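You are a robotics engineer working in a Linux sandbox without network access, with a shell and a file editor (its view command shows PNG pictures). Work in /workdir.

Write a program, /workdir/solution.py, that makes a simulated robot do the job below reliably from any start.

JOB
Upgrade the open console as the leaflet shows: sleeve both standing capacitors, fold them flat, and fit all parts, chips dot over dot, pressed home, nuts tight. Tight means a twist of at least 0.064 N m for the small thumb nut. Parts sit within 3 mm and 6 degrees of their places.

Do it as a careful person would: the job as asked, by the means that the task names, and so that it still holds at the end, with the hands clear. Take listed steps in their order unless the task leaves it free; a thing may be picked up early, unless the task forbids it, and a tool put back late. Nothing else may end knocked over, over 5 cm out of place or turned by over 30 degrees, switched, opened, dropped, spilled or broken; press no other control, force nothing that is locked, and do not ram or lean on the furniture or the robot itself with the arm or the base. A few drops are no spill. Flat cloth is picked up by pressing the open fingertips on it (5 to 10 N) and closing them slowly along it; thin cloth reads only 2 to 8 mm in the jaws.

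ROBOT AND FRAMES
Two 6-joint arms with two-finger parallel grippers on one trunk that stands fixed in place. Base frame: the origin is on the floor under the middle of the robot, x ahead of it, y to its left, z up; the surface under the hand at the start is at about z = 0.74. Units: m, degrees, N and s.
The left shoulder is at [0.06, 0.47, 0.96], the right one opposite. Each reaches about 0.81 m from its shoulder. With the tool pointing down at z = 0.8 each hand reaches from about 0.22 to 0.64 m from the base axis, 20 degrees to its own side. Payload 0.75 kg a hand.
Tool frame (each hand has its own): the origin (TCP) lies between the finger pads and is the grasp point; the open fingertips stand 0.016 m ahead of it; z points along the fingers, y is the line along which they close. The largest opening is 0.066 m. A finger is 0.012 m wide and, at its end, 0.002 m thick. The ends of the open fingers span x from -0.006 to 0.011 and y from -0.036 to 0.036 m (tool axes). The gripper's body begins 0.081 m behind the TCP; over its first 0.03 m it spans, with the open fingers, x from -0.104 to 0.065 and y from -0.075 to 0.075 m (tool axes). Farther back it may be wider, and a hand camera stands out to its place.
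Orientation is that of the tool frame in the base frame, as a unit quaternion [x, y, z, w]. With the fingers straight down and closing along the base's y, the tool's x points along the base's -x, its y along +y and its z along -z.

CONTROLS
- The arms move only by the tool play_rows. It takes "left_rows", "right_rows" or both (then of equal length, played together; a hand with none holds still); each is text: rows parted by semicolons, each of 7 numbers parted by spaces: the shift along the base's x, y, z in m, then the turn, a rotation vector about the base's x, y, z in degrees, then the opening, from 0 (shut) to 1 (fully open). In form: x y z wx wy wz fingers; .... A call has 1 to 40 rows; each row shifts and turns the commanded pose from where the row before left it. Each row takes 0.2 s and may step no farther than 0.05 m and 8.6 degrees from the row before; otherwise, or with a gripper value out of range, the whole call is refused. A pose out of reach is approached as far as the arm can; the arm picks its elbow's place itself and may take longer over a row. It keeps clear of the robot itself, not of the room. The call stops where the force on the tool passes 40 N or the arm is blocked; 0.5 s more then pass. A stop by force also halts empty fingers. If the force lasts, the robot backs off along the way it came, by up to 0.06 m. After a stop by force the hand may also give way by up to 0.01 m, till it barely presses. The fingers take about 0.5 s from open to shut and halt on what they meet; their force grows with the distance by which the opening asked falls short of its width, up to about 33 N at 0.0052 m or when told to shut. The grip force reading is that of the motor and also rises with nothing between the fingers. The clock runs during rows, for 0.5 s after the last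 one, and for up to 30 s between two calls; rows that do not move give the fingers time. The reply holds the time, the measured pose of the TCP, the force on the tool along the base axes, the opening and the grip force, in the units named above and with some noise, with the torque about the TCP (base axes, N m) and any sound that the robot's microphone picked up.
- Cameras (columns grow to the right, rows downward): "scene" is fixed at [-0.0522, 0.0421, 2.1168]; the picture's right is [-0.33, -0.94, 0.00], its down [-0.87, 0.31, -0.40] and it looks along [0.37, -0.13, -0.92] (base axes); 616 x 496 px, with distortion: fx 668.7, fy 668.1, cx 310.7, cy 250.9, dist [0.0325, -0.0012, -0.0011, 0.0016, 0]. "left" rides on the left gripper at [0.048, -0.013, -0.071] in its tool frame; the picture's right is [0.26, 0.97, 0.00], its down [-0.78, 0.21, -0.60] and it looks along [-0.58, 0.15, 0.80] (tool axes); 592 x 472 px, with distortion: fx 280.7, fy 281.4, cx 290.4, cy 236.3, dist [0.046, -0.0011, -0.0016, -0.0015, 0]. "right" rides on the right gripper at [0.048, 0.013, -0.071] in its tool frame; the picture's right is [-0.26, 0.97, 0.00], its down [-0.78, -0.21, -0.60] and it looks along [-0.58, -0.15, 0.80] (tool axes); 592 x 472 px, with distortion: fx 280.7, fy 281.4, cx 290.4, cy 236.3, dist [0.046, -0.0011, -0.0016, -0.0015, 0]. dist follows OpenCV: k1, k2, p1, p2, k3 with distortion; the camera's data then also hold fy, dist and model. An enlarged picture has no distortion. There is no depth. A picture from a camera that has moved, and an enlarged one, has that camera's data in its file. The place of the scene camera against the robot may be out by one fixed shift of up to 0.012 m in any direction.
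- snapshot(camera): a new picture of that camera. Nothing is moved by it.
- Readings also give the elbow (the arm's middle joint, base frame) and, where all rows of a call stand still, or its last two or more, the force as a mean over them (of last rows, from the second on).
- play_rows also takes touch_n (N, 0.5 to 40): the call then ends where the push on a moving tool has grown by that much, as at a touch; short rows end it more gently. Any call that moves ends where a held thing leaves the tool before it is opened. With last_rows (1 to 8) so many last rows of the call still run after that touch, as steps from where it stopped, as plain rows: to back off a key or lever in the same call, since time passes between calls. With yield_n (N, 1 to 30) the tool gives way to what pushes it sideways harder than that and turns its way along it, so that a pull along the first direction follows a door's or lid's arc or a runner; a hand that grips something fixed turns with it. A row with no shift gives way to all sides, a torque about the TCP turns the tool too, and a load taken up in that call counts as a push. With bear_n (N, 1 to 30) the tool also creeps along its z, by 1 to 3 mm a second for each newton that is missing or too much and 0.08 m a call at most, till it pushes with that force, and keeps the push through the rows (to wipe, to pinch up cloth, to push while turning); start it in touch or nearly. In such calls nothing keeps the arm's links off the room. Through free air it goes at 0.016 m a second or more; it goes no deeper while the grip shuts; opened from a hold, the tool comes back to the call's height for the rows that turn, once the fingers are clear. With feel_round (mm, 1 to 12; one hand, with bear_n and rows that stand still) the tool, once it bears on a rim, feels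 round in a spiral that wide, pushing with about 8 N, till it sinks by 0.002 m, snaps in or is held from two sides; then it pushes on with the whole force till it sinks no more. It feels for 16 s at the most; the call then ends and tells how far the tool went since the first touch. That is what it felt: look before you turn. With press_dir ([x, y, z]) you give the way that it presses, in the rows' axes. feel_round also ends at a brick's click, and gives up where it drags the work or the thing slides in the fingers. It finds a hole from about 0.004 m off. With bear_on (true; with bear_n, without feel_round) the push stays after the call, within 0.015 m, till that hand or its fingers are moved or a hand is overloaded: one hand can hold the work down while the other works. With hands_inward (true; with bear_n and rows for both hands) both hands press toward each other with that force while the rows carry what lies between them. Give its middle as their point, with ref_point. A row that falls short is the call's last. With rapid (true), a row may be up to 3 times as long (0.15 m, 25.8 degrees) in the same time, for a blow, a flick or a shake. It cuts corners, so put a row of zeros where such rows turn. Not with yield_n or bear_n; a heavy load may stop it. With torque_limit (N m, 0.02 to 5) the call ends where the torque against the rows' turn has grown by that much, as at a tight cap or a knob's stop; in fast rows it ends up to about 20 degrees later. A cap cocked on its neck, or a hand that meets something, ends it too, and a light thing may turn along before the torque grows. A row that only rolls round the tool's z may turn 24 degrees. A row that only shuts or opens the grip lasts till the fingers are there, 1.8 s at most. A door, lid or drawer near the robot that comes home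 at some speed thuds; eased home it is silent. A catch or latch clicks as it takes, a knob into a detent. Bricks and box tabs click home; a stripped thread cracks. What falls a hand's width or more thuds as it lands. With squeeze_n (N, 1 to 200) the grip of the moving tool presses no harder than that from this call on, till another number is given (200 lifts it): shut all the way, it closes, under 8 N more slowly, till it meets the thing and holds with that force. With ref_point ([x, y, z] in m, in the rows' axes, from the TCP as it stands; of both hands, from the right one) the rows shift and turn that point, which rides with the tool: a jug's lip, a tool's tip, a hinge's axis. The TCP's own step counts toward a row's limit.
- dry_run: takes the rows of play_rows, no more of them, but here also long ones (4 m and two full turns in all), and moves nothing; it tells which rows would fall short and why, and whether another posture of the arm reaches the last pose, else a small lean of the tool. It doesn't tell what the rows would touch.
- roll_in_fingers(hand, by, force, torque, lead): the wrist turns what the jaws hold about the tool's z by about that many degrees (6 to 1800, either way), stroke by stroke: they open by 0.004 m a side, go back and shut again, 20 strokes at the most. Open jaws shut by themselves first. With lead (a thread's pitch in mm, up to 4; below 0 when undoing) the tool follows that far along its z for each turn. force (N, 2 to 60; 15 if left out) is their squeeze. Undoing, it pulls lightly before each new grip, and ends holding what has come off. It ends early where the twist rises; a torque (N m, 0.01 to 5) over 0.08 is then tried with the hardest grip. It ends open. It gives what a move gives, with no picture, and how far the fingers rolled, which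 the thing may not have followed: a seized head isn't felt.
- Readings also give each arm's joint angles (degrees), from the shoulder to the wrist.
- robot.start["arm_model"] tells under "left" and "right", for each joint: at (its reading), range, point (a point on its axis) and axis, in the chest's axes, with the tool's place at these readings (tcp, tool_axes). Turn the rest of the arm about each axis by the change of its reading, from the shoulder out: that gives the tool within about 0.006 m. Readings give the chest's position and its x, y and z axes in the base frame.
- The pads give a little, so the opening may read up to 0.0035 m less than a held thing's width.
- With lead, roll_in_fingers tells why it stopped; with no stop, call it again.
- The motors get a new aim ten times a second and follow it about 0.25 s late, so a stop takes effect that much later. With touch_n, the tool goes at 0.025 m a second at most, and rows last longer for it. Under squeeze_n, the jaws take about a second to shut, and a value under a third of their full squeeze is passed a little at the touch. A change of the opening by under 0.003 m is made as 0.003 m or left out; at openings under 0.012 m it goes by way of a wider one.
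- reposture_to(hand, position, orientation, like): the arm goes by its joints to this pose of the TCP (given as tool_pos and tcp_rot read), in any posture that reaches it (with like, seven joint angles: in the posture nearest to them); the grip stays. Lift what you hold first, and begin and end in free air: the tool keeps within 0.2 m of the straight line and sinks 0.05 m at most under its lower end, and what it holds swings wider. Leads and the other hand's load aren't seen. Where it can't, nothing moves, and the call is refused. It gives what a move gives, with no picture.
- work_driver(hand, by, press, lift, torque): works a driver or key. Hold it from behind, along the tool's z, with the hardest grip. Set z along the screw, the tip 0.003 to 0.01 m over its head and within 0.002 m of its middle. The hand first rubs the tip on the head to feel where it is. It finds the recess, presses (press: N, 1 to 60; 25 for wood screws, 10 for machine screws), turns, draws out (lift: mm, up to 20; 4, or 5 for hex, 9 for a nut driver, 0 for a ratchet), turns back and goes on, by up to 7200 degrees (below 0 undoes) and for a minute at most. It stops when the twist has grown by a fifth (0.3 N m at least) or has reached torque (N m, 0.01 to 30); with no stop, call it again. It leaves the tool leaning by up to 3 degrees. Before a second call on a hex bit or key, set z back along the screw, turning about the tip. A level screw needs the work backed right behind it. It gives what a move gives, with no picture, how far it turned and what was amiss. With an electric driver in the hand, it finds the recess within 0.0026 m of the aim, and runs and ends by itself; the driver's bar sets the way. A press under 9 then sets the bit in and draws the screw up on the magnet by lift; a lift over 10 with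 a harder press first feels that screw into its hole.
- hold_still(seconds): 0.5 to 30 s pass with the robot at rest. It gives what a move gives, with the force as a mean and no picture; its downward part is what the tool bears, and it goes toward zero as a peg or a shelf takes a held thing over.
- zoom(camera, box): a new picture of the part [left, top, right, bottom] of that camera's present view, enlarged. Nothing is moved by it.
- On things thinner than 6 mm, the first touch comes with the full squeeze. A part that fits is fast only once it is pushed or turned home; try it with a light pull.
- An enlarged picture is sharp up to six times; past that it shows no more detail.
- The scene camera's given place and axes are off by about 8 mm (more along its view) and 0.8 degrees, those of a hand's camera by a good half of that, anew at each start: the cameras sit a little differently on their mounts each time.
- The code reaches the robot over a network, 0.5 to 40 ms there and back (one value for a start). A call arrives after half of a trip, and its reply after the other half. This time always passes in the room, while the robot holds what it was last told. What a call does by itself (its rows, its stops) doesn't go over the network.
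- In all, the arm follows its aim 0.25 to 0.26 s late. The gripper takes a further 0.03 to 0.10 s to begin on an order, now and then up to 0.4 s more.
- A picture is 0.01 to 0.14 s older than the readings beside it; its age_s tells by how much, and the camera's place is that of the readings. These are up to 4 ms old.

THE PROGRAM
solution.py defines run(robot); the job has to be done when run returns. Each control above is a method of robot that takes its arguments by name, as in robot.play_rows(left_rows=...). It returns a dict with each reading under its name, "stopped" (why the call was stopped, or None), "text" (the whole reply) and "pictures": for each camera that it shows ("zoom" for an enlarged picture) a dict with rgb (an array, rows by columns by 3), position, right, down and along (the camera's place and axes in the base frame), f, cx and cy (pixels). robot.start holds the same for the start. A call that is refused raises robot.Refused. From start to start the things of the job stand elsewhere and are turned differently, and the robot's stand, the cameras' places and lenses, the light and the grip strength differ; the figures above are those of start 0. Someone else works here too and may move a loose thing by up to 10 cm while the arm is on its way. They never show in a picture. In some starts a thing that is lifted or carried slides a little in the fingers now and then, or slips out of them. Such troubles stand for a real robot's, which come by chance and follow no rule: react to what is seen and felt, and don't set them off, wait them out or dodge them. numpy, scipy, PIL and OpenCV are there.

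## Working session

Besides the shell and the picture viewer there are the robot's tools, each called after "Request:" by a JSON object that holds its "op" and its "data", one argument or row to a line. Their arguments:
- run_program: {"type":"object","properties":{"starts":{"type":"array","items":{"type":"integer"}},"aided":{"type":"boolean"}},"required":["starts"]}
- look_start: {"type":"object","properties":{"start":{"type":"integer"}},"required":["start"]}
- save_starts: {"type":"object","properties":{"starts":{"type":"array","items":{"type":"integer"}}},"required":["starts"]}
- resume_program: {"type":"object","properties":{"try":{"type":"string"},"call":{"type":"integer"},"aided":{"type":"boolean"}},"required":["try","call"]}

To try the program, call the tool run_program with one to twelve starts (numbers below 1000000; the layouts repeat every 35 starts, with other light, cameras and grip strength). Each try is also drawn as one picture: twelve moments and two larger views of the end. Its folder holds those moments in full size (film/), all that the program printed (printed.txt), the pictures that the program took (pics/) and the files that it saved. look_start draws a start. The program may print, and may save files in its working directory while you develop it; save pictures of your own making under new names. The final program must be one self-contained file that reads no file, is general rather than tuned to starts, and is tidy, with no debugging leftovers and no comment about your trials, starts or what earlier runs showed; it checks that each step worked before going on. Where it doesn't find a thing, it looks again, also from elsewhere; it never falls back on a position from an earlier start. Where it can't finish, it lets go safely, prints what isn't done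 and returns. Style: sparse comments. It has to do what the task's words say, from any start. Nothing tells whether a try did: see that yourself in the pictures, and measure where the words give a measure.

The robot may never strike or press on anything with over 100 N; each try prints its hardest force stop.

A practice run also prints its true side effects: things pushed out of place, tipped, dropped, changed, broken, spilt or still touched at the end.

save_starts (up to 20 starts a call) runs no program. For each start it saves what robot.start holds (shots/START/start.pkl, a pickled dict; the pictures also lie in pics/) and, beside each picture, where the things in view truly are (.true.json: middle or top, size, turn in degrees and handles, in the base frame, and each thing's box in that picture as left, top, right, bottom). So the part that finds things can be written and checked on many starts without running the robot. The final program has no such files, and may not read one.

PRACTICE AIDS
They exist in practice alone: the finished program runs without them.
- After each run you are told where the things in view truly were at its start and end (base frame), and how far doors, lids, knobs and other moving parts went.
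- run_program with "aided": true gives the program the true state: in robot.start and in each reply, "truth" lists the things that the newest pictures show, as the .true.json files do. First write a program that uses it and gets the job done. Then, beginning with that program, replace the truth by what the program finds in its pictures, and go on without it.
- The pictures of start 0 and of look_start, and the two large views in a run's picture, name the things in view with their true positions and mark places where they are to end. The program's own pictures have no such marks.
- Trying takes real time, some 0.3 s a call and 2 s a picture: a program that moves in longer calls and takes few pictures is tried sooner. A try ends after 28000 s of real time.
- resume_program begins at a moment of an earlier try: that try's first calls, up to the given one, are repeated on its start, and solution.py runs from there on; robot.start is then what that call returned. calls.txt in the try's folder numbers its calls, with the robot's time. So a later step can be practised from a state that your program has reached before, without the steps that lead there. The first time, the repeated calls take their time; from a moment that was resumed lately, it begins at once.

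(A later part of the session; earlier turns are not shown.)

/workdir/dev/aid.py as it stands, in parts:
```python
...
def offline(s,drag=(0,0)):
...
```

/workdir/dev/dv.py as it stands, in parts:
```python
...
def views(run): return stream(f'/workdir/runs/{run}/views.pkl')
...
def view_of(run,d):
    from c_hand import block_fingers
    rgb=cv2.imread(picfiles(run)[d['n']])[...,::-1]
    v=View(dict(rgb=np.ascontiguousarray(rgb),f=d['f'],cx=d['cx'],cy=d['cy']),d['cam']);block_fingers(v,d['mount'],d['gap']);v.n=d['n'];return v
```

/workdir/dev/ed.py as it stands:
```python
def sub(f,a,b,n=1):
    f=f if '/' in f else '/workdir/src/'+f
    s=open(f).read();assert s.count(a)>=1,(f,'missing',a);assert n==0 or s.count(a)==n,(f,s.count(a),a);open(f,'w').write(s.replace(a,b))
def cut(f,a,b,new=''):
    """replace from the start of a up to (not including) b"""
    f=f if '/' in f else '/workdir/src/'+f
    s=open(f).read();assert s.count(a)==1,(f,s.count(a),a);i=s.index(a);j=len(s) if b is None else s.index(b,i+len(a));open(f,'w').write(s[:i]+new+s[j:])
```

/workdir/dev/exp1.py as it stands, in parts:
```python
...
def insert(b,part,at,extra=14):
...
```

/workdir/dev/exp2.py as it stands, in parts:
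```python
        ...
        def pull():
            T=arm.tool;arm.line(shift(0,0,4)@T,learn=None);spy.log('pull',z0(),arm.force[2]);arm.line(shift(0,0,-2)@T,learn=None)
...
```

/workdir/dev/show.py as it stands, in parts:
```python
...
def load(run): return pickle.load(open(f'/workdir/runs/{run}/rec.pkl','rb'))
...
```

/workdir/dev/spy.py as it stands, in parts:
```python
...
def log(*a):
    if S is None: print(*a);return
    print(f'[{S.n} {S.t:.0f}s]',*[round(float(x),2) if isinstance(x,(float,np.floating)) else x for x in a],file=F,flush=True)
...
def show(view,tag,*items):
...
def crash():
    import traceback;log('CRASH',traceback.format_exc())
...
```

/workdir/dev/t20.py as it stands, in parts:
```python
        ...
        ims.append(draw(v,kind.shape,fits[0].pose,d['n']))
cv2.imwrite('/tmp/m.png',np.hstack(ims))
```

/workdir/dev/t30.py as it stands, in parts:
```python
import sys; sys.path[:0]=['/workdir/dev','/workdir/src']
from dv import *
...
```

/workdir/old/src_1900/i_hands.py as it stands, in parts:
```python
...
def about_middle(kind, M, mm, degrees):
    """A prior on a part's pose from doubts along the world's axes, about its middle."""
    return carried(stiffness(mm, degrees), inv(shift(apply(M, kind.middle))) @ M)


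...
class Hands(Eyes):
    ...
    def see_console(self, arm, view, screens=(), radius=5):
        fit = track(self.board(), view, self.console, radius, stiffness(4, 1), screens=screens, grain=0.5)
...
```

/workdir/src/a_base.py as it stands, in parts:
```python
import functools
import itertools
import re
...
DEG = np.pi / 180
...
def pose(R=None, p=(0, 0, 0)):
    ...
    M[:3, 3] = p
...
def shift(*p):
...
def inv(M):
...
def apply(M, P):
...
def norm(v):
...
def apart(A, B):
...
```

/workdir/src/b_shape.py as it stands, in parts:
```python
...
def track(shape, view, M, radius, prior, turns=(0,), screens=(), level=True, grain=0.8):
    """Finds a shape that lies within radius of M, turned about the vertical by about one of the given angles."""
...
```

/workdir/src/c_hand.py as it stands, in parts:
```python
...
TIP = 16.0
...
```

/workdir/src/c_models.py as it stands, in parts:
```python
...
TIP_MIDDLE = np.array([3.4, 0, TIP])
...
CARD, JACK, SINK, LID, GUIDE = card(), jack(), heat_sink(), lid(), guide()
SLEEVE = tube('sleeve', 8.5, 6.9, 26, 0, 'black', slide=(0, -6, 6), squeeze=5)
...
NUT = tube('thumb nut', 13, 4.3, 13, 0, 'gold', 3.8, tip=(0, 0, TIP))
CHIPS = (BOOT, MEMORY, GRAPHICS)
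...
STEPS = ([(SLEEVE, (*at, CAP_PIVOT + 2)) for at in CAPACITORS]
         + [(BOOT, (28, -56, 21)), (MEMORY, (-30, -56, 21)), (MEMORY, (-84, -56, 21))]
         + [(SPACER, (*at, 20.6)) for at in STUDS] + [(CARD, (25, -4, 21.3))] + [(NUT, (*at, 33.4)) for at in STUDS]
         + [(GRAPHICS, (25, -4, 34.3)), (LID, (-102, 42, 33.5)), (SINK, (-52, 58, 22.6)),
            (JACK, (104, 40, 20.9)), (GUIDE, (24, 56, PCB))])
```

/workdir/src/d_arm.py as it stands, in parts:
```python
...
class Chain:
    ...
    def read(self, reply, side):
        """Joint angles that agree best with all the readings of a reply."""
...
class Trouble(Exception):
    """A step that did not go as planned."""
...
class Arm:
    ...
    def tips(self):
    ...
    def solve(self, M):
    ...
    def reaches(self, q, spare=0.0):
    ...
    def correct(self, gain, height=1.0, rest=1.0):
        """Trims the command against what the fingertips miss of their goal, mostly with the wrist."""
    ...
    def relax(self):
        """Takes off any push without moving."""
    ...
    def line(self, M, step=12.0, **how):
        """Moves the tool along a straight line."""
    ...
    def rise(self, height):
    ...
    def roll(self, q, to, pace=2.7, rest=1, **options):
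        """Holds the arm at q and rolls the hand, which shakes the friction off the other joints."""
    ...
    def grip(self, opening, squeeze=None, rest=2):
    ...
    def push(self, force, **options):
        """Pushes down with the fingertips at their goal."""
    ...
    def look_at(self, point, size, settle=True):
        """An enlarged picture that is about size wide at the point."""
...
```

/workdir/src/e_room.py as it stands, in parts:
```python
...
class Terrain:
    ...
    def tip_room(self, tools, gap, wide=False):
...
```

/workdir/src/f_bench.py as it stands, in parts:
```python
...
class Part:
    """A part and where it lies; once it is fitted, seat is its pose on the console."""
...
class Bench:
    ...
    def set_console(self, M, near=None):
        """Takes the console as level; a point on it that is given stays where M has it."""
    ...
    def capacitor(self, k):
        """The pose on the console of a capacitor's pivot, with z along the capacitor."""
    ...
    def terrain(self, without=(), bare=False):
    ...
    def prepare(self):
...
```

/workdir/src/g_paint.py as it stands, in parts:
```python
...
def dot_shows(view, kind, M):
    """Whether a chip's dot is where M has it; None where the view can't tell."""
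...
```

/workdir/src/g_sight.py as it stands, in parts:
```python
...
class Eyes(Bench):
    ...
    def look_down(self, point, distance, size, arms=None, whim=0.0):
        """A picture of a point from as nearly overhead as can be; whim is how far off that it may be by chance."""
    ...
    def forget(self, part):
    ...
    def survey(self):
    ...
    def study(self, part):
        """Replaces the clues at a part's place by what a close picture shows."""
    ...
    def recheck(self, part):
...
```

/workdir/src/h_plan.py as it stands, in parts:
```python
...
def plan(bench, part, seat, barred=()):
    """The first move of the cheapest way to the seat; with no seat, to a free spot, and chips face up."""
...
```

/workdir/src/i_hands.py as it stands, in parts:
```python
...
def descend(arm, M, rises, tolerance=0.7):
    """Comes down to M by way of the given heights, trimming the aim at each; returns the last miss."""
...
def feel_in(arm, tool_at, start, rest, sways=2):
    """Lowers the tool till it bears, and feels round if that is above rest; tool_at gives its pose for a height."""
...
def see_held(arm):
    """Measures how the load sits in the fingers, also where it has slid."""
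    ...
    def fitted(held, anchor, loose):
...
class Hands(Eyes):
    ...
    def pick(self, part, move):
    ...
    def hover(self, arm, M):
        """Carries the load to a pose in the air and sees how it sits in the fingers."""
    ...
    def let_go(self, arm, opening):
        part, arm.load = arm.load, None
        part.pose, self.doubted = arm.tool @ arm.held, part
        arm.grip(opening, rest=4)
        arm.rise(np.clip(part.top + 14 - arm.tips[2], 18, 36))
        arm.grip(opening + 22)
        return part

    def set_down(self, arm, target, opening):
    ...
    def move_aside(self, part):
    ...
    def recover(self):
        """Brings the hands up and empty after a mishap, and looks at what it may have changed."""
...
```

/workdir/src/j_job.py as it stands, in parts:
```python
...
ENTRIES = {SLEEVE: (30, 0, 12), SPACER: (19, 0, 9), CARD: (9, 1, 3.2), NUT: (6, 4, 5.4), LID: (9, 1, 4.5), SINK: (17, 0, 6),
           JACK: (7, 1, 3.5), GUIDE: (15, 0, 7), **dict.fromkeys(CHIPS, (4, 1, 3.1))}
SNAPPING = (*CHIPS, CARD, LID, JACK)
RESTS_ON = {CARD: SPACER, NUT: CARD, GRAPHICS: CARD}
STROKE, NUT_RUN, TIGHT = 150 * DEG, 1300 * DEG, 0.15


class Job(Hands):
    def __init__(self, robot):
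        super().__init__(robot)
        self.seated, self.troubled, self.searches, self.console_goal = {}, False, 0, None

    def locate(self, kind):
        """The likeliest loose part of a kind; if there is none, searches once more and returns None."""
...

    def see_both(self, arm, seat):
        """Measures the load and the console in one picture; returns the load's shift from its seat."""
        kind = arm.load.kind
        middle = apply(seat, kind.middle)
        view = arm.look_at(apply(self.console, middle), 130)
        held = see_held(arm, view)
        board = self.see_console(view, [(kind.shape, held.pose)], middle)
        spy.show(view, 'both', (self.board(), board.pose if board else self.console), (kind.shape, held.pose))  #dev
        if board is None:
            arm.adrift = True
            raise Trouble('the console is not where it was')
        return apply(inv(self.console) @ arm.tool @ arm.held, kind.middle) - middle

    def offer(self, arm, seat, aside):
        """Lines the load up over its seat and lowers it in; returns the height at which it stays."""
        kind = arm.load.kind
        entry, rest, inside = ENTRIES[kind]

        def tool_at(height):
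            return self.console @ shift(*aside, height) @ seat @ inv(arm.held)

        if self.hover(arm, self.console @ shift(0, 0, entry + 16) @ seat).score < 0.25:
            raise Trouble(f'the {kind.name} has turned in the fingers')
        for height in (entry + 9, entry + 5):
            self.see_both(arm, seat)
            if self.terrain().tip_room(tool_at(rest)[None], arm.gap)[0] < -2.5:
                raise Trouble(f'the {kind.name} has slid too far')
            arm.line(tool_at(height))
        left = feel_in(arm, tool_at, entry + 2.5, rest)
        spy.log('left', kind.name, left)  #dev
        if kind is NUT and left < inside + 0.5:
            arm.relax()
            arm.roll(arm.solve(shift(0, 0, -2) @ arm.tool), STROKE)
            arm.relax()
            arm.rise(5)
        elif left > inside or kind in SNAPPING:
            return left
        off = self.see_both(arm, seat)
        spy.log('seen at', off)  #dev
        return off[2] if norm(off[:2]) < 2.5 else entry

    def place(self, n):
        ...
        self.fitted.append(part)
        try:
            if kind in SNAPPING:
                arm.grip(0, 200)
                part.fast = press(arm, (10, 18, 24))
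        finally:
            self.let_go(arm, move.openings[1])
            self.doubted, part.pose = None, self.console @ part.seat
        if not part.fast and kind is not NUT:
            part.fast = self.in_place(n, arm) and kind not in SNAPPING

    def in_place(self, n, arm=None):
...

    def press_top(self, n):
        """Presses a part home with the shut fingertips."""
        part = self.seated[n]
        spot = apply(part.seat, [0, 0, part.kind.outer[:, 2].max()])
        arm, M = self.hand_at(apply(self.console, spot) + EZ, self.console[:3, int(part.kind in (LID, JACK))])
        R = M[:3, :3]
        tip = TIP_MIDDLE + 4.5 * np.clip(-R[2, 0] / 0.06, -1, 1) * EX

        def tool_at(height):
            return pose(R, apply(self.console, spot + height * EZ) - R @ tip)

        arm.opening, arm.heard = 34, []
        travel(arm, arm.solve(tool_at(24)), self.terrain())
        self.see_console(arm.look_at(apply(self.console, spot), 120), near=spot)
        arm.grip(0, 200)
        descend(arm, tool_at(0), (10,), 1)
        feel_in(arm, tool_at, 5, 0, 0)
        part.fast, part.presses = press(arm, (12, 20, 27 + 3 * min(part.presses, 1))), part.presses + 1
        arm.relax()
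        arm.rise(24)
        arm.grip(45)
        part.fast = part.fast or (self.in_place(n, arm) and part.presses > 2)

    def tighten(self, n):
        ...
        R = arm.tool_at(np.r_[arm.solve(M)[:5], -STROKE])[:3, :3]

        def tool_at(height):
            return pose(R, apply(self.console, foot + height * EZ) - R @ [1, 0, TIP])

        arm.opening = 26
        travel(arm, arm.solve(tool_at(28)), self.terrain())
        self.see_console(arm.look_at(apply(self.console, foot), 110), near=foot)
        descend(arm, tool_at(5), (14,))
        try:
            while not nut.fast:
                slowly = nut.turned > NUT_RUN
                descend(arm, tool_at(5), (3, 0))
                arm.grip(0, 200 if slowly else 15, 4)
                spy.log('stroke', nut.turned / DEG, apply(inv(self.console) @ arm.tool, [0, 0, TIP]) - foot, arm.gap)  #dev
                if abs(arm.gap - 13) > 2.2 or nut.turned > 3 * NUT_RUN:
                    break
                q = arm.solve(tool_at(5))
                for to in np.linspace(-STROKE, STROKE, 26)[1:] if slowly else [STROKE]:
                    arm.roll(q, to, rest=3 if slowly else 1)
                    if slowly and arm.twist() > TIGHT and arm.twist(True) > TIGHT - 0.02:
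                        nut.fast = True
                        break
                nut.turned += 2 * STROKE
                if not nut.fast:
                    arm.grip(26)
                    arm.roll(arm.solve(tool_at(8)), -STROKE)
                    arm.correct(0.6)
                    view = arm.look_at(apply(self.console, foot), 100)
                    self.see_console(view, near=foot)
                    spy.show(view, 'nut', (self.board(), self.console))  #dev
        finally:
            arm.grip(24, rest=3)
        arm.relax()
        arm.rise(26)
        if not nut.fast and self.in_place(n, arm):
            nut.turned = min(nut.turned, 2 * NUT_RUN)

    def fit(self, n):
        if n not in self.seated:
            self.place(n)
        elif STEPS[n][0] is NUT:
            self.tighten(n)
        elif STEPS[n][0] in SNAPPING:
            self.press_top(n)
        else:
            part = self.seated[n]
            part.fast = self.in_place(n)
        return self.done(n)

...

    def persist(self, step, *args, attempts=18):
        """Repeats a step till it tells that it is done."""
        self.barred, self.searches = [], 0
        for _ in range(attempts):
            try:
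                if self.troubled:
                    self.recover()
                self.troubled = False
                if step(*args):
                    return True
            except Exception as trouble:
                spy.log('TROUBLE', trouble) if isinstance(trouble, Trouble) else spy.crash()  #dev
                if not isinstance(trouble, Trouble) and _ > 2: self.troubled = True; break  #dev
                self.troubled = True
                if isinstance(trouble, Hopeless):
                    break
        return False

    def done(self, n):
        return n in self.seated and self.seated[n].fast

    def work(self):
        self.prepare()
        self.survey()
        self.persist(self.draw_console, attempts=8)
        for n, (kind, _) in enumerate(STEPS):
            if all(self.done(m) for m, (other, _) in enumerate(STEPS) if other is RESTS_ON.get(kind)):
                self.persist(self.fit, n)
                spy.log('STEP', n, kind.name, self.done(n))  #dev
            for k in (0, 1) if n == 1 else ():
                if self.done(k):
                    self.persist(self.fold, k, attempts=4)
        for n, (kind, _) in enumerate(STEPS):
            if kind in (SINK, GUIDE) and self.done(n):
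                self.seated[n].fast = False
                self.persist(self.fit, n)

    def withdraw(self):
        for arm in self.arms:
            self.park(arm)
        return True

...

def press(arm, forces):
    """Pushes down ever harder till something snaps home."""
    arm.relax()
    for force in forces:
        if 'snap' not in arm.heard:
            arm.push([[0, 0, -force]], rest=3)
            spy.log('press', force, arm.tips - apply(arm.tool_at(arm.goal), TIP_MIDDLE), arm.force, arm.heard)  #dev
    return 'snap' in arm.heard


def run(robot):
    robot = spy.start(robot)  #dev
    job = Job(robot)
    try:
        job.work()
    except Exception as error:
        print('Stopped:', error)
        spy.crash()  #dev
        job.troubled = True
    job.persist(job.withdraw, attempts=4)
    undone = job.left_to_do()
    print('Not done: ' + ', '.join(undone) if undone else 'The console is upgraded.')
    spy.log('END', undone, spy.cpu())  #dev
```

```bash
cd /workdir/dev && cat > /tmp/e2.py <<'E'
import sys; sys.path.insert(0,'/workdir/dev')
from ed import *
J='j_job.py'
sub(J,"STROKE, NUT_RUN, TIGHT = 150 * DEG, 1300 * DEG, 0.15\n",'''STROKE, NUT_RUN, TIGHT = 150 * DEG, 1600 * DEG, 0.13
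PATIENCE = 4000
PATIENCE = 2900  #dev


def sits(kind, M, seat):
    """Whether a part at M is in its seat, if not yet home."""
    off = apply(M, kind.middle) - apply(seat, kind.middle)
    turn = min(apart(M @ like, seat)[1] for like in kind.likes)
    aside, above = {SLEEVE: (4.5, 5), NUT: (2.2, 6.5)}.get(kind, (2.2, 2.8))
    return norm(off[:2]) < aside and off[2] < above and turn < (20 if kind.round else 8) * DEG
''')
sub(J,"self.seated, self.troubled, self.searches, self.console_goal = {}, False, 0, None","self.seated, self.troubled, self.searches, self.station = {}, False, 0, None")
sub(J,"self.console_goal","self.station",0)
cut(J,"    def see_both(","    def press_top(",'''    def make_room(self, part):
        """Looks again at a part that offers no hold, then clears its neighbours away, and at last distrusts it."""
        if part.studied < 2:
            return self.study(part)
        for other in sorted(self.loose, key=lambda p: norm(p.middle - part.middle) - p.kind.radius):
            if other is not part and norm(other.middle - part.middle) < other.kind.radius + part.kind.radius + 14:
                with contextlib.suppress(NoHold):
                    return self.move_aside(other)
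        self.phantoms.append(part)
        self.forget(part)

    def see_both(self, arm, seat):
        """Measures the load and the console; returns the load's shift from its seat."""
        kind = arm.load.kind
        middle = apply(seat, kind.middle)
        held = see_held(arm)
        view = arm.look_at(apply(self.console, middle), 130, False)
        board = self.see_console(view, [(kind.shape, held.pose)], middle)
        spy.show(view, 'both', (self.board(), board.pose if board else self.console), (kind.shape, held.pose))  #dev
        if board is None:
            arm.adrift = True
            raise Trouble('the console is not where it was')
        return apply(inv(self.console) @ arm.tool @ arm.held, kind.middle) - middle

    def offer(self, arm, seat, aside):
        """Lines the load up over its seat and lowers it in; returns the height at which it stays."""
        kind = arm.load.kind
        entry, rest, inside = ENTRIES[kind]

        def tool_at(height):
            return self.console @ shift(*aside, height) @ seat @ inv(arm.held)

        if self.hover(arm, self.console @ shift(0, 0, entry + 16) @ seat).score < 0.25:
            raise Trouble(f'the {kind.name} has turned in the fingers')
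        for height in (entry + 9, entry + 5):
            if height < entry + 9:
                see_held(arm)
            self.see_board_under(arm, seat)
            if kind is not SLEEVE and self.terrain().tip_room(tool_at(rest)[None], arm.gap)[0] < -2.5:
                raise Trouble(f'the {kind.name} has slid too far')
            arm.line(tool_at(height))
        left = feel_in(arm, tool_at, entry + 2.5, rest)
        spy.log('left', kind.name, left)  #dev
        if kind is NUT and left < inside + 0.5:
            # A nut that has caught the thread stays behind under a light pull.
            arm.roll(arm.solve(shift(0, 0, -3) @ arm.tool), STROKE)
            arm.grip(0, 4)
            arm.rise(14)
            arm.grip(0, kind.squeeze)
        elif left > inside or kind in SNAPPING:
            return left
        see_held(arm)
        self.see_board_under(arm, seat)
        off = apply(inv(self.console) @ arm.tool @ arm.held, kind.middle) - apply(seat, kind.middle)
        spy.log('seen at', off)  #dev
        return off[2] if norm(off[:2]) < (4.8 if kind.round else 2.5) else entry

    def put_in(self, arm, seat):
        """Offers the load to its seat till it goes in or stays behind there."""
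        kind = arm.load.kind
        entry, _, inside = ENTRIES[kind]
        arm.heard = []
        for attempt in range(5):
            try:
                left = self.offer(arm, seat, self.random.normal(0, 0.5, 2) * (attempt > 1))
                if left < inside or (kind in SNAPPING and 'snap' in arm.heard):
                    return
                arm.rise(max(entry + 12 - left, 8))
            except Trouble:
                if arm.lost_load and apart(arm.tool @ arm.held, self.console @ seat)[0] < entry + 26:
                    spy.log('stayed behind', kind.name, arm.gap)  #dev
                    return
                raise
        raise Trouble(f'the {kind.name} does not go in')

    def count_in(self, n, part):
        part.seat, self.seated[n] = shift(STEPS[n][1]), part
        self.fitted.append(part)
        self.set_console(self.console)

    def place(self, n):
        """Brings a part to the seat of step n, or at least a move nearer to it."""
        kind, seat = STEPS[n][0], self.console @ shift(STEPS[n][1])
        for part in self.loose:
            if part.kind is kind and sits(kind, part.pose, seat):
                spy.log('found in its seat', kind.name)  #dev
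                self.count_in(n, part)
                return self.forget(part)
        part = self.locate(kind)
        if part is None or sits(kind, part.pose, seat):
            return
        try:
            move = plan(self, part, None if kind in CHIPS and not part.dotted and part.studied < 3 else seat, self.barred)
        except NoHold:
            spy.log('no hold', kind.name, part.middle, part.studied, part.likeness)  #dev
            return self.make_room(part)
        arm, seat = move.arm, inv(self.console) @ move.target
        self.pick(part, move)
        if not move.final:
            return self.set_down(arm, move.target, move.openings[1])
        if kind is NUT:
            q = arm.solve(move.target @ NUT.likes @ inv(arm.held))
            seat = seat @ NUT.likes[np.argmin(np.where(arm.reaches(q), np.abs(q[:, 5] + 0.85 * STROKE), 9))]
        self.put_in(arm, seat)
        try:
            if kind in SNAPPING and not arm.lost_load:
                arm.grip(0, 200)
                press(arm, (10, 18, 24))
                arm.push(3, squeeze_n=5)
        finally:
            self.count_in(n, part)
            part.fast = kind in SNAPPING and 'snap' in arm.heard
            self.let_go(arm, move.openings[1])
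        if not part.fast:
            part.fast = self.in_place(n, arm) and kind not in (*SNAPPING, NUT)

    def in_place(self, n, arm=None):
        """Tells whether the part of step n is in its seat; if not, it counts as loose again."""
        part = self.seated[n]
        kind, middle = part.kind, apply(part.seat, part.kind.middle)
        self.fitted.remove(part)
        try:
            for attempt in range(3):
                point, size = apply(self.console, middle), kind.radius + 100
                view = arm.look_at(point, size) if arm and not attempt else self.look_down(point, 170, size, whim=0.25 * attempt)
                if view is None:
                    continue
                self.see_console(view, [(kind.shape, self.console @ part.seat)], middle)
                M = self.console @ part.seat
                fit = track(kind.shape, view, shift(0, 0, 2 * (kind is NUT)) @ M, 4, about_middle(kind, M, (3, 3, 1.2), 2), grain=0.4)
                spy.log('in place', kind.name, fit.score, apply(fit.pose, kind.middle) - apply(M, kind.middle), apart(fit.pose, M)[1] / DEG, dot_shows(view, kind, fit.pose)); spy.show(view, 'seat', (self.board(), self.console), (kind.shape, fit.pose))  #dev
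                if fit.score > (0.37 if kind is SINK else 0.45) and sits(kind, fit.pose, M) and dot_shows(view, kind, fit.pose) is not False:
                    return True
        finally:
            self.fitted.append(part)
        self.fitted.remove(self.seated.pop(n))
        self.recheck(Part(kind, self.console @ part.seat))
        return False

''')
cut(J,"    def see_both(","    def offer(",'''    def see_board_under(self, arm, seat):
        kind = arm.load.kind
        middle = apply(seat, kind.middle)
        view = arm.look_at(apply(self.console, middle), 130, False)
        board = self.see_console(view, [(kind.shape, arm.tool @ arm.held)], middle)
        spy.show(view, 'both', (self.board(), board.pose if board else self.console), (kind.shape, arm.tool @ arm.held))  #dev
        if board is None:
            arm.adrift = True
            raise Trouble('the console is not where it was')

''')
sub(J,"""        part.fast, part.presses = press(arm, (12, 20, 27 + 3 * min(part.presses, 1))), part.presses + 1
        arm.relax()
""","""        press(arm, (12, 20, 27 + 3 * min(part.presses, 1)))
        part.fast, part.presses = 'snap' in arm.heard, part.presses + 1
""")
cut(J,"        descend(arm, tool_at(5), (14,))\n","    def fit(self",'''        descend(arm, tool_at(5), (14,))
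        strikes = 0
        try:
            while not nut.fast:
                slowly = nut.turned > NUT_RUN
                descend(arm, tool_at(5), (3, 0))
                arm.grip(0, 200 if slowly else 15, 4)
                spy.log('stroke', nut.turned / DEG, apply(inv(self.console) @ arm.tool, [0, 0, TIP]) - foot, arm.gap, 'drift', apply(self.console, foot) - apply(self.station, foot))  #dev
                if abs(arm.gap - 13) > 2.2 or nut.turned > 3 * NUT_RUN:
                    break
                back = (apply(self.station, foot) - apply(self.console, foot)) * [1, 1, 0]
                q = arm.solve(shift(back / max(norm(back) / 3, 1)) @ tool_at(5))
                for to in np.linspace(-STROKE, STROKE, 26)[1:] if slowly else [STROKE]:
                    arm.roll(q, to, rest=3 if slowly else 1)
                    strikes = tally_twist(arm, strikes) if slowly else 0
                    if strikes > 2:
                        nut.fast = True
                        break
                nut.turned += 2 * STROKE
                if not nut.fast:
                    arm.grip(26)
                    arm.roll(arm.solve(tool_at(8)), -STROKE)
                    arm.correct(0.6)
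                    view = arm.look_at(apply(self.console, foot), 100)
                    self.see_console(view, near=foot)
                    spy.show(view, 'nut', (self.board(), self.console))  #dev
        finally:
            arm.grip(24, rest=3)
        arm.rise(26)
        if not nut.fast and self.in_place(n, arm):
            nut.turned = min(nut.turned, 2 * NUT_RUN)

''')
sub(J,"""            if all(self.done(m) for m""","""            if all(self.done(m) for m""")
cut(J,"    def persist(self","    def done(self",'''    def persist(self, step, *args, attempts=18, patience=PATIENCE):
        """Repeats a step till it tells that it is done."""
        self.barred, self.searches = [], 0
        for _ in range(attempts):
            if max(arm.reply['t'] for arm in self.arms) > patience:
                break
            try:
                if self.troubled:
                    self.recover()
                self.troubled = False
                if step(*args):
                    return True
            except Exception as trouble:
                spy.log('TROUBLE', trouble) if isinstance(trouble, Trouble) else spy.crash()  #dev
                if not isinstance(trouble, Trouble) and _ > 2: self.troubled = True; break  #dev
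                self.troubled = True
                if isinstance(trouble, Hopeless):
                    break
        return False

''')
cut(J,"    def work(self","    def withdraw(",'''    def assemble(self):
        for n, (kind, _) in enumerate(STEPS):
            if not self.done(n) and all(self.done(m) for m, (other, _) in enumerate(STEPS) if other is RESTS_ON.get(kind)):
                self.persist(self.fit, n)
                spy.log('STEP', n, kind.name, self.done(n))  #dev
            for k in (0, 1) if n == 1 else ():
                if self.done(k) and not self.folded[k]:
                    self.persist(self.fold, k, attempts=4)

    def work(self):
        self.prepare()
        self.survey()
        self.persist(self.draw_console, attempts=8)
        self.station = self.console
        self.assemble()
        # Nothing snaps on the heat sink and the guide, so they are checked last; what is missing gets a second turn.
        for n, (kind, _) in enumerate(STEPS):
            if kind in (SINK, GUIDE) and self.done(n):
                self.persist(self.look_over, n, attempts=2)
        self.assemble()

    def look_over(self, n):
        return n not in self.seated or self.in_place(n)

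''')
cut(J,"def press(arm","def run(",'''def press(arm, forces):
    """Pushes down ever harder till something snaps home."""
    arm.goal = arm.q.copy()
    for force in forces:
        if 'snap' not in arm.heard:
            arm.push(force)
            spy.log('press', force, arm.tips - apply(arm.tool_at(arm.goal), TIP_MIDDLE), arm.force, arm.heard)  #dev


def tally_twist(arm, strikes):
    """Adds up the evidence that a nut is tight; the torque reading is too noisy to trust once."""
    twist = arm.twist()
    if twist > TIGHT:
        twist = min(twist, arm.twist(True) + 0.02)
    if twist < 0.6 * TIGHT and strikes < 2:
        return 0
    return strikes + int(twist > TIGHT) + int(twist > 1.45 * TIGHT)


''')
sub(J,"job.persist(job.withdraw, attempts=4)","job.persist(job.withdraw, attempts=4, patience=np.inf)")
sub('a_base.py',"import functools\n","import contextlib\nimport functools\n")
sub('i_hands.py',"""        part, arm.load = arm.load, None
        part.pose, self.doubted = arm.tool @ arm.held, part
""","""        part, arm.load = arm.load, None
        if part not in self.fitted:
            part.pose, self.doubted = arm.tool @ arm.held, part
""")
sub('i_hands.py',"arm.rise(np.clip(part.top + 14 - arm.tips[2], 18, 36))","arm.rise(np.clip(part.top + 15 - arm.tips[2], 18, 36))")
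E
python3 /tmp/e2.py && sed -n 1,25p ../src/j_job.py
```

```text
from i_hands import *


# ---------------------------------------------------------------- the job

# Heights over its seat: where a part first meets the console, where it stops unforced, and below which it is in.
ENTRIES = {SLEEVE: (30, 0, 12), SPACER: (19, 0, 9), CARD: (9, 1, 3.2), NUT: (6, 4, 5.4), LID: (9, 1, 4.5), SINK: (17, 0, 6),
           JACK: (7, 1, 3.5), GUIDE: (15, 0, 7), **dict.fromkeys(CHIPS, (4, 1, 3.1))}
SNAPPING = (*CHIPS, CARD, LID, JACK)
RESTS_ON = {CARD: SPACER, NUT: CARD, GRAPHICS: CARD}
STROKE, NUT_RUN, TIGHT = 150 * DEG, 1600 * DEG, 0.13
PATIENCE = 4000
PATIENCE = 2900  #dev


def sits(kind, M, seat):
    """Whether a part at M is in its seat, if not yet home."""
    off = apply(M, kind.middle) - apply(seat, kind.middle)
    turn = min(apart(M @ like, seat)[1] for like in kind.likes)
    aside, above = {SLEEVE: (4.5, 5), NUT: (2.2, 6.5)}.get(kind, (2.2, 2.8))
    return norm(off[:2]) < aside and off[2] < above and turn < (20 if kind.round else 8) * DEG


class Job(Hands):
    def __init__(self, robot):
```

```bash
cd /workdir/dev && cat > /tmp/e3.py <<'E'
import sys; sys.path.insert(0,'/workdir/dev')
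from ed import *
J='j_job.py'
sub(J,"""        part.seat, self.seated[n] = shift(STEPS[n][1]), part
        self.fitted.append(part)
        self.set_console(self.console)
""","""        part.seat, self.seated[n] = shift(STEPS[n][1]), part
        part.pose = self.console @ part.seat
        self.fitted.append(part)
""")
sub(J,"""                self.count_in(n, part)
                return self.forget(part)
""","""                self.count_in(n, part)
                self.phantoms.append(part)
                return self.forget(part)
""")
sub(J,"""        if not part.fast:
            part.fast = self.in_place(n, arm) and kind not in (*SNAPPING, NUT)
""","""        if not part.fast and kind is not NUT:
            part.fast = self.in_place(n, arm) and kind not in SNAPPING
""")
E
python3 /tmp/e3.py; cat t16.py; python3 - <<'E'
import sys; sys.path[:0]=['/workdir/dev']
from dv import *
import glob
for r in sorted(glob.glob('/workdir/runs/01[012]*')):
    r=r.split('/')[-1]
    try: V=views(r)
    except Exception as e: print(r,e);continue
    import collections
    print(r,collections.Counter(v.get('tag') for v in V),[list(v) for v in V if v.get('tag')][:1])
E
```

```text
from sv import *
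from aid import *
import time
T=pickle.load(open('/workdir/tmp/trays.pkl','rb'));GT=pickle.load(open('/workdir/tmp/gt.pkl','rb'))
def bench_of(run):
    V,st,D=survey(run);b=offline(int(run.split('start')[1])%35);b.loose=[];b.console=st['console'];b.tray=T[run];b.mat=b.tray@(shift(-14,14,0) if run.endswith('86') else np.eye(4))
    pts=[apply(st['tray'],[x,side*y,0]) for side in(-1,1) for row,y in enumerate((75,225,375)) for x in(-140,0,140)[::1-2*(row%2)]]
    return b,V,pts
if __name__=='__main__':
  crops=[]
  for s in sys.argv[1:]:
    run=f'011_start{s}';b,V,pts=bench_of(run);t=time.time();land=b.terrain();fits=[];ts=0
    for v,p in zip(V,pts):
        t1=time.time();S=Sight(b,v,p);ts+=time.time()-t1
        for f in S.parts(KINDS,p,82,land): f.view=v;fits.append(f)
    got=share_out(fits,[k for k,_ in STEPS]);print(run,len(fits),'fits',len(got),'got',round(ts,1),round(time.time()-t,1),'s')
    for f in got:
        c=apply(f.pose,f.kind.middle);g=min([g for g in GT[run] if g[0]==f.kind.name],key=lambda g:norm(g[1]-c),default=None)
        tilt=angle(f.pose[:3,2],EZ)/DEG
        rival=max([o for o in fits if o.kind is not f.kind and overlap(o,f)>.35],key=lambda o:o.worth,default=None)
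        bad=g is None or norm(g[1]-c)>4 or (abs(tilt-g[2])>12 and f.kind not in(SLEEVE,GUIDE,SPACER)) or f.likeness<.85 or (rival and rival.worth>f.worth)
        if bad:
            print('  ',f.kind.name,f'w{f.worth:.0f} l{f.likeness:.2f} e{f.score:.2f} tilt {tilt:.0f}',(c-g[1],g[2]) if g else None,(rival.kind.name,round(rival.worth)) if rival else '')
            im=draw(f.view,f.kind.shape,f.pose,scale=2);u=(f.view.project(c)*2).astype(int);im=np.pad(im,((110,110),(110,110),(0,0)))[u[1]:u[1]+220,u[0]:u[0]+220].copy()
            cv2.putText(im,f'{s} {f.kind.name[:8]}',(3,14),0,.5,(0,0,255),1);crops.append(im)
    for g in GT[run]:
        if not any(f.kind.name==g[0] and norm(apply(f.pose,f.kind.middle)-g[1])<10 for f in got):
            near=sorted([f for f in fits if norm(apply(f.pose,f.kind.middle)-g[1])<15],key=lambda f:-f.worth)
            print('   MISSED',g[0],apply(inv(b.tray),g[1]),g[2],[(f.kind.name[:4],round(f.worth),round(float(f.likeness),2),round(float(f.in_view),1)) for f in near[:2]+[f for f in near if f.kind.name==g[0]][:1]])
            v=V[np.argmin([norm(p-g[1]) for p in pts])];im=cv2.resize(v.rgb[...,::-1],None,fx=1.5,fy=1.5);u=(v.project(g[1])*1.5).astype(int).clip(0,np.array(im.shape[1::-1]))
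            im=np.pad(im,((110,110),(110,110),(0,0)))[u[1]:u[1]+220,u[0]:u[0]+220].copy();cv2.putText(im,f'MISS {s} {g[0][:8]}',(3,14),0,.5,(255,0,255),1);crops.append(im)
  crops+=[crops[0]*0]*(-len(crops)%8)
  cv2.imwrite(f'/workdir/tmp/det{sys.argv[1]}.jpg',np.vstack([np.hstack(crops[i:i+8]) for i in range(0,len(crops),8)]))
010_start113 Counter({None: 44}) []
010_start142 Counter({None: 36}) []
010_start146 Counter({None: 24}) []
010_start148 Counter({None: 40}) []
010_start188 Counter({None: 43}) []
010_start223 Counter({None: 47}) []
010_start78 Counter({None: 28}) []
010_start83 Counter({None: 27}) []
011_start113 Counter({None: 68, 'survey': 1}) [['n', 'tag', 'views', 'tray', 'console']]
011_start114 Counter({None: 67, 'survey': 1}) [['n', 'tag', 'views', 'tray', 'console']]
011_start151 Counter({None: 52, 'survey': 1}) [['n', 'tag', 'views', 'tray', 'console']]
011_start152 Counter({None: 53, 'survey': 1}) [['n', 'tag', 'views', 'tray', 'console']]
011_start188 Counter({None: 64, 'survey': 1}) [['n', 'tag', 'views', 'tray', 'console']]
011_start192 Counter({None: 60, 'survey': 1}) [['n', 'tag', 'views', 'tray', 'console']]
011_start210 Counter({None: 67, 'survey': 1}) [['n', 'tag', 'views', 'tray', 'console']]
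011_start216 Counter({None: 67, 'survey': 1}) [['n', 'tag', 'views', 'tray', 'console']]
011_start39 Counter({None: 38, 'survey': 1}) [['n', 'tag', 'views', 'tray', 'console']]
011_start50 Counter({None: 38, 'survey': 1}) [['n', 'tag', 'views', 'tray', 'console']]
011_start84 Counter({None: 56, 'survey': 1}) [['n', 'tag', 'views', 'tray', 'console']]
011_start86 Counter({None: 44, 'survey': 1}) [['n', 'tag', 'views', 'tray', 'console']]
012_start0 Counter({None: 217, 'look': 24}) [['n', 'tag', 'point', 'radius', 'tray', 'mat', 'console', 'seen']]
012_start13 Counter({None: 363, 'look': 111}) [['n', 'tag', 'point', 'radius', 'tray', 'mat', 'console', 'seen']]
012_start2 Counter({None: 192, 'look': 25}) [['n', 'tag', 'point', 'radius', 'tray', 'mat', 'console', 'seen']]
012_start5 Counter({None: 340, 'look': 130}) [['n', 'tag', 'point', 'radius', 'tray', 'mat', 'console', 'seen']]
```

```bash
cd /workdir/dev && cat sv.py; python3 - <<'E'
import pickle
GT=pickle.load(open('/workdir/tmp/gt.pkl','rb'));print(list(GT));print(GT['011_start39'][:3])
E
grep -n "STEP\|TROUBLE\|study\|look round\|search" ../runs/012_start13/log.txt | cut -c1-170 | head -70
```

```text
from dv import *
def survey(run):
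    vs=views(run);st=[v for v in vs if v.get('tag')=='survey'][0]
    byn={v['n']:v for v in vs if 'cam' in v}
    return [view_of(run,byn[n]) for n in st['views']],st,[byn[n] for n in st['views']]
if 0:
    V,st,D=survey(sys.argv[1])
    ims=[]
    for v in V:
        im=np.ascontiguousarray(v.rgb[...,::-1]);im[v.blocked>0]//=2
        ray=v.rays(np.array(v.rgb.shape[1::-1])/2)
        cv2.putText(im,f'{v.n} {angle(ray,-EZ)/DEG:.0f}',(4,26),0,0.9,(0,255,255),2);ims.append(cv2.resize(im,None,fx=.55,fy=.55,interpolation=cv2.INTER_AREA))
    print(V[0].rgb.shape,V[0].f)
    h,w=ims[0].shape[:2];ims=[cv2.resize(i,(w,h)) for i in ims]
    cv2.imwrite('tmp/sv.jpg',np.vstack([np.hstack(ims[i:i+6]) for i in range(0,18,6)]),[1,90])
def tray_of(run):
    from f_bench import TRAY,level,FLOOR
    vs=views(run);st=[v for v in vs if v.get('tag')=='survey'][0];cams=[v for v in vs if 'cam' in v]
    k=[i for i,v in enumerate(cams) if v['n'] in(st['views'][0],st['views'][9])]
    out=[]
    for i in k:
        view=view_of(run,cams[i-1]);M=shift(*(st['console'][:2,3]-[20,0]),FLOOR)
        fits=[track(TRAY,view,shift(x,y,0)@M,25,stiffness((20,20,1),(.3,.3,1)),grain=1.6) for x in(-40,0,40) for y in(-40,0,40)]
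        f=max(fits,key=lambda f:f.score);out.append(f.pose)
    return level(blend(*out,.5),FLOOR)
def mosaic(V,tray,z=745,s=1.0):
    g=np.stack(np.meshgrid(np.arange(-470,470,s),np.arange(-230,230,s)),-1)[::-1,::-1]
    P=apply(tray,np.concatenate([g[...,::-1],np.full(g.shape[:2]+(1,),z-745.)],-1))
    out=np.zeros(g.shape[:2]+(3,),np.uint8);best=np.full(g.shape[:2],9.)
    for v in V:
        u=v.project(P);a=np.where(v.free(u),angle(P-v.camera[:3,3],-EZ),9)
        im=sample(v.rgb,u);m=a<best;out[m]=im[m];best=np.minimum(a,best)
    return out
['011_start113', '011_start114', '011_start216', '011_start210', '011_start188', '011_start192', '011_start151', '011_start152', '011_start84', '011_start86', '011_start50', '011_start39']
[('sleeve', array([300.66255828, 105.48558083, 744.        ]), 90, -94.0), ('sleeve', array([362.17049448, 234.20921419, 749.        ]), 90, 17.0), ('spacer', array([329.57892313,  26.81637565, 751.        ]), 0, 3.0)]
50:[143 242s] TROUBLE the sleeve has slid too far
67:[171 290s] TROUBLE the sleeve has slid too far
85:[199 342s] TROUBLE the sleeve has slid too far
105:[230 395s] TROUBLE the sleeve has slid too far
123:[262 454s] TROUBLE the sleeve has slid too far
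141:[294 516s] TROUBLE the sleeve has slid too far
157:[322 566s] TROUBLE the sleeve has slid too far
197:[379 644s] STEP 0 sleeve True
263:[457 748s] STEP 1 sleeve True
305:[527 855s] study boot chip [423.98 -82.21 765.  ]
306:[527 855s] look round boot chip [423.98 -82.21 769.96]
307:[545 883s] study boot chip [289.77 100.61 745.  ] heat sink [286.14  97.91 752.81] up 0.00 worth 75 like 0.15 False;
308:[548 892s] study boot chip [ 619.89 -143.45  745.  ]
309:[551 897s] study boot chip [310.71 126.87 745.  ] heat sink [286.54  98.3  752.67] up 1.00 worth 445 like 0.82 False; boot chip [310.5   89.49 747.97] up 0.02 worth 5
310:[554 903s] study boot chip [310.5   89.49 745.  ] heat sink [286.54  98.3  752.67] up 1.00 worth 445 like 0.82 False;
311:[557 910s] study boot chip [317.16 -16.17 745.  ] spacer [350.92  -6.2  750.7 ] up 1.00 worth 309 like 1.91 False;
312:[560 915s] study boot chip [313.52 -88.56 745.  ] boot chip [ 309.51 -118.73  750.18] up 0.05 worth 34 like 0.19 False;
313:[563 921s] study boot chip [ 309.51 -118.73  745.  ] boot chip [ 308.77 -145.82  747.97] up 0.03 worth 67 like 0.24 False;
316:[566 932s] TROUBLE the boot chip does not lie as it seemed to
317:[569 938s] study boot chip [ 308.77 -145.82  745.  ] boot chip [ 308.95 -112.86  748.04] up 0.03 worth 56 like 0.19 False;
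318:[569 938s] look round boot chip [ 308.77 -145.82  747.97]
321:[581 963s] TROUBLE the boot chip does not lie as it seemed to
322:[584 968s] study boot chip [ 316.43 -188.52  745.  ] boot chip [ 314.8  -227.39  752.76] up 0.05 worth 155 like 0.51 False;
323:[584 968s] look round boot chip [ 316.43 -188.52  758.85]
324:[602 1000s] study boot chip [ 314.8  -227.39  745.  ]
325:[605 1005s] study boot chip [ 314.71 -100.87  745.  ]
326:[608 1010s] study boot chip [ 315.03 -202.11  745.  ]
327:[611 1014s] study boot chip [ 315.33 -142.68  745.  ] boot chip [ 315.18 -174.27  758.75] up -0.02 worth 46 like 0.16 False;
328:[614 1018s] study boot chip [ 315.18 -174.27  745.  ]
329:[614 1018s] TROUBLE no way to hold the boot chip
330:[614 1018s] TROUBLE no way to hold the boot chip
331:[614 1018s] TROUBLE no way to hold the boot chip
332:[614 1018s] TROUBLE no way to hold the boot chip
333:[614 1018s] TROUBLE no way to hold the boot chip
334:[614 1018s] TROUBLE no way to hold the boot chip
335:[614 1018s] TROUBLE no way to hold the boot chip
336:[614 1018s] TROUBLE no way to hold the boot chip
337:[614 1018s] TROUBLE no way to hold the boot chip
338:[614 1018s] TROUBLE no way to hold the boot chip
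339:[614 1018s] TROUBLE no way to hold the boot chip
340:[614 1018s] TROUBLE no way to hold the boot chip
341:[614 1018s] TROUBLE no way to hold the boot chip
342:[614 1018s] TROUBLE no way to hold the boot chip
343:[614 1018s] TROUBLE no way to hold the boot chip
344:[614 1018s] STEP 2 boot chip False
374:[661 1110s] study memory chip [424.33 -24.44 765.  ]
375:[661 1110s] look round memory chip [424.33 -24.44 769.7 ]
451:[779 1279s] TROUBLE the memory chip does not go in
458:[795 1311s] TROUBLE the memory chip does not lie as it seemed to
459:[798 1319s] study memory chip [322.01 -36.3  745.  ]
460:[798 1319s] look round memory chip [322.01 -36.3  752.27]
463:[813 1365s] TROUBLE the memory chip does not lie as it seemed to
464:[816 1370s] study memory chip [417.57 -29.79 765.  ] memory chip [417.63 -29.21 773.34] up -1.00 worth 180 like 1.10 False;
502:[875 1462s] STEP 3 memory chip True
503:[879 1469s] study memory chip [396.14 200.09 745.  ] memory chip [398.72 203.21 752.68] up -0.02 worth 87 like 0.47 False;
516:[903 1510s] study memory chip [397.06 199.34 745.  ] memory chip [397.39 198.19 748.81] up 1.00 worth 765 like 1.26 True;
553:[958 1580s] STEP 4 memory chip True
586:[1001 1639s] STEP 5 spacer True
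589:[1004 1650s] TROUBLE the spacer does not lie as it seemed to
590:[1007 1655s] study spacer [ 350.55 -327.53  745.  ] spacer [ 350.89 -327.78  750.8 ] up 1.00 worth 307 like 2.22 False;
628:[1053 1720s] STEP 6 spacer True
654:[1090 1768s] STEP 7 upgrade card True
689:[1142 1838s] TROUBLE stopped in row 2 (right hand): the held thing left the tool; the commanded pose is now the measured one
691:[1151 1848s] study thumb nut [478.17 -31.83 765.  ]
692:[1151 1848s] look round thumb nut [478.17 -31.83 803.96]
716:[1193 1920s] TROUBLE the thumb nut has turned in the fingers
733:[1221 1959s] TROUBLE out of reach
746:[1245 1992s] TROUBLE stopped in row 6 (right hand): the held thing left the tool; the commanded pose is now the measured one
748:[1252 2001s] study thumb nut [403.22  -8.68 765.  ]
749:[1252 2001s] look round thumb nut [403.22  -8.68 814.47]
```

```bash
cd /workdir && cat > dev/lk.py <<'E'
"""bench state and view for a 'look' record or any picture of a run"""
import sys; sys.path[:0]=['/workdir/dev','/workdir/src']
from dv import *
from aid import *
import re
@functools.lru_cache(None)
def info(run):
    V=views(run);L=open(f'/workdir/runs/{run}/log.txt').read()
    steps=[(int(a),int(b)) for a,b in re.findall(r'\[(\d+) \d+s\] STEP (\d+) [a-z ]+ True',L)]
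    folds=[int(a) for a in re.findall(r'\[(\d+) \d+s\] fold ',L)]
    return {v['n']:v for v in V if 'cam' in v},[v for v in V if v.get('tag')=='look'],steps,folds
def bench_at(run,n):
    cams,looks,steps,folds=info(run)
    st=min(looks,key=lambda l:abs(l['n']-n)+(0 if l['seen']==n else .5)+1000*(l['seen']!=n and any(m['seen']==n for m in looks)))
    b=offline(int(run.split('start')[1])%35 if int(run.split('start')[1])%35<20 else 0);b.loose=[];b.console,b.tray,b.mat=st['console'],st['tray'],st['mat']
    b.folded=[sum(f<n for f in folds)>k for k in(0,1)]
    for at,k in steps:
        if at<=n:
            p=Part(STEPS[k][0],None);p.seat=shift(STEPS[k][1])
            if k<2 and b.folded[k]: p.seat=b.capacitor(k)@shift(0,0,2)
            p.pose=b.console@p.seat;b.fitted.append(p)
    return b,view_of(run,cams[n]),st
def brief(p): return f'{p.kind.name[:8]} {np.round(p.middle).astype(int)} up{p.pose[2,2]:.2f} w{p.worth:.0f} l{p.likeness:.2f}{"D" if p.dotted else ""}'
def sheet(ims,out,cols=4,size=(370,295)):
    ims=[cv2.resize(i,size,interpolation=cv2.INTER_AREA) for i in ims];ims+=[ims[0]*0]*(-len(ims)%cols)
    cv2.imwrite(out,np.vstack([np.hstack(ims[i:i+cols]) for i in range(0,len(ims),cols)]))
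def bright(v): return np.ascontiguousarray((255*(v.rgb[...,::-1]/255.)**.75).astype(np.uint8))
E
grep -n "STEP\|TROUBLE\|study" runs/012_start5/log.txt | cut -c1-200 | head -24; grep -n "study thumb" runs/012_start13/log.txt | cut -c1-220
cd dev && python3 - <<'E'
from lk import *
ims=[]
for run,ns in (('012_start13',[527,661,816,1151,1390,1487,1556,1567]),('012_start5',[653,656,1097,643])):
    cams=info(run)[0]
    for n in ns:
        n=min(cams,key=lambda m:abs(m-n));im=bright(view_of(run,cams[n]));cv2.putText(im,f'{run[9:]} {n}',(4,26),0,.9,(0,255,255),2);ims.append(im)
sheet(ims,'/tmp/m.png')
E
```

```text
51:[146 234s] TROUBLE the sleeve has slid too far
67:[174 286s] TROUBLE the sleeve has slid too far
83:[202 336s] TROUBLE the sleeve has slid too far
99:[230 388s] TROUBLE the sleeve has slid too far
140:[287 465s] STEP 0 sleeve True
152:[303 500s] TROUBLE the sleeve has slid too far
195:[362 588s] TROUBLE the sleeve has slid too far
211:[390 636s] TROUBLE the sleeve has slid too far
227:[418 682s] TROUBLE the sleeve has slid too far
243:[446 734s] TROUBLE the sleeve has slid too far
288:[507 821s] STEP 1 sleeve True
301:[533 866s] study boot chip [ 614.36 -129.37  745.  ] boot chip [ 614.43 -105.31  753.98] up -1.00 worth 107 like 0.32 False;
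302:[536 869s] study boot chip [ 614.43 -105.31  745.  ]
303:[539 873s] study boot chip [ 614.1  -243.19  745.  ] boot chip [ 604.52 -217.13  748.07] up 0.13 worth 99 like 0.50 False;
306:[542 885s] TROUBLE the boot chip does not lie as it seemed to
307:[545 890s] study boot chip [ 604.52 -217.13  745.  ]
309:[551 904s] study boot chip [ 543.24 -246.47  745.  ] cartridge guide [ 554.75 -262.17  757.98] up 1.00 worth 1017 like 0.55 False;
310:[555 914s] study boot chip [281.02 253.69 745.  ] boot chip [285.13 253.49 747.94] up 0.01 worth 129 like 0.56 False;
323:[579 950s] study boot chip [386.82 204.28 745.  ] boot chip [386.61 204.28 752.95] up 0.01 worth 110 like 0.50 False;
336:[603 988s] study boot chip [347.55  94.17 745.  ] boot chip [347.63  93.77 748.72] up 1.00 worth 727 like 1.06 True;
369:[652 1055s] study boot chip [418.17 -77.8  765.  ]
371:[661 1072s] study boot chip [ 285.4 -168.3  745. ] graphics chip [ 276.76 -173.36  743.72] up 1.00 worth 363 like 0.44 True;
372:[664 1079s] study boot chip [ 356.62 -414.23  745.  ] boot chip [ 391.65 -409.21  758.83] up -0.00 worth 70 like 0.36 False;
373:[667 1084s] study boot chip [ 391.65 -409.21  745.  ]
691:[1151 1848s] study thumb nut [478.17 -31.83 765.  ]
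748:[1252 2001s] study thumb nut [403.22  -8.68 765.  ]
836:[1390 2188s] study thumb nut [473.04 -40.02 765.  ]
839:[1487 2358s] study thumb nut [424.1 201.1 745. ] thumb nut [424.46 200.51 751.77] up 1.00 worth 136 like 0.73 False;
843:[1495 2372s] study thumb nut [424.46 200.51 745.  ] thumb nut [423.06 201.43 751.77] up 1.00 worth 104 like 0.51 False;
853:[1511 2395s] study thumb nut [421.71 199.85 745.  ] thumb nut [423.82 200.06 751.37] up 0.02 worth 104 like 0.49 False;
884:[1556 2463s] study thumb nut [459.31 -48.94 765.  ] thumb nut [435.08 -73.94 774.05] up 1.00 worth 110 like 0.55 False;
889:[1567 2486s] study thumb nut [435.19 -71.44 765.  ] boot chip [437.23 -97.49 771.24] up -1.00 worth 464 like 0.87 False; thumb nut [433.78 -74.64 774.28] up 1.00 worth 135 like 0.71 False;
893:[1576 2510s] study thumb nut [433.78 -74.64 765.  ] boot chip [437.23 -97.49 771.24] up -1.00 worth 464 like 0.87 False; thumb nut [433.5  -74.21 774.04] up 1.00 worth 132 like 0.68 False;
903:[1592 2535s] study thumb nut [431.77 -72.09 765.  ] boot chip [437.23 -97.49 771.24] up -1.00 worth 464 like 0.87 False; thumb nut [437.09 -75.46 774.02] up 1.00 worth 104 like 0.52 False;
913:[1608 2569s] study thumb nut [437.39 -77.8  765.  ] boot chip [436.13 -97.83 777.31] up -0.89 worth 400 like 0.77 False; thumb nut [439.2  -76.54 774.11] up 1.00 worth 95 like 0.56 False;
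```

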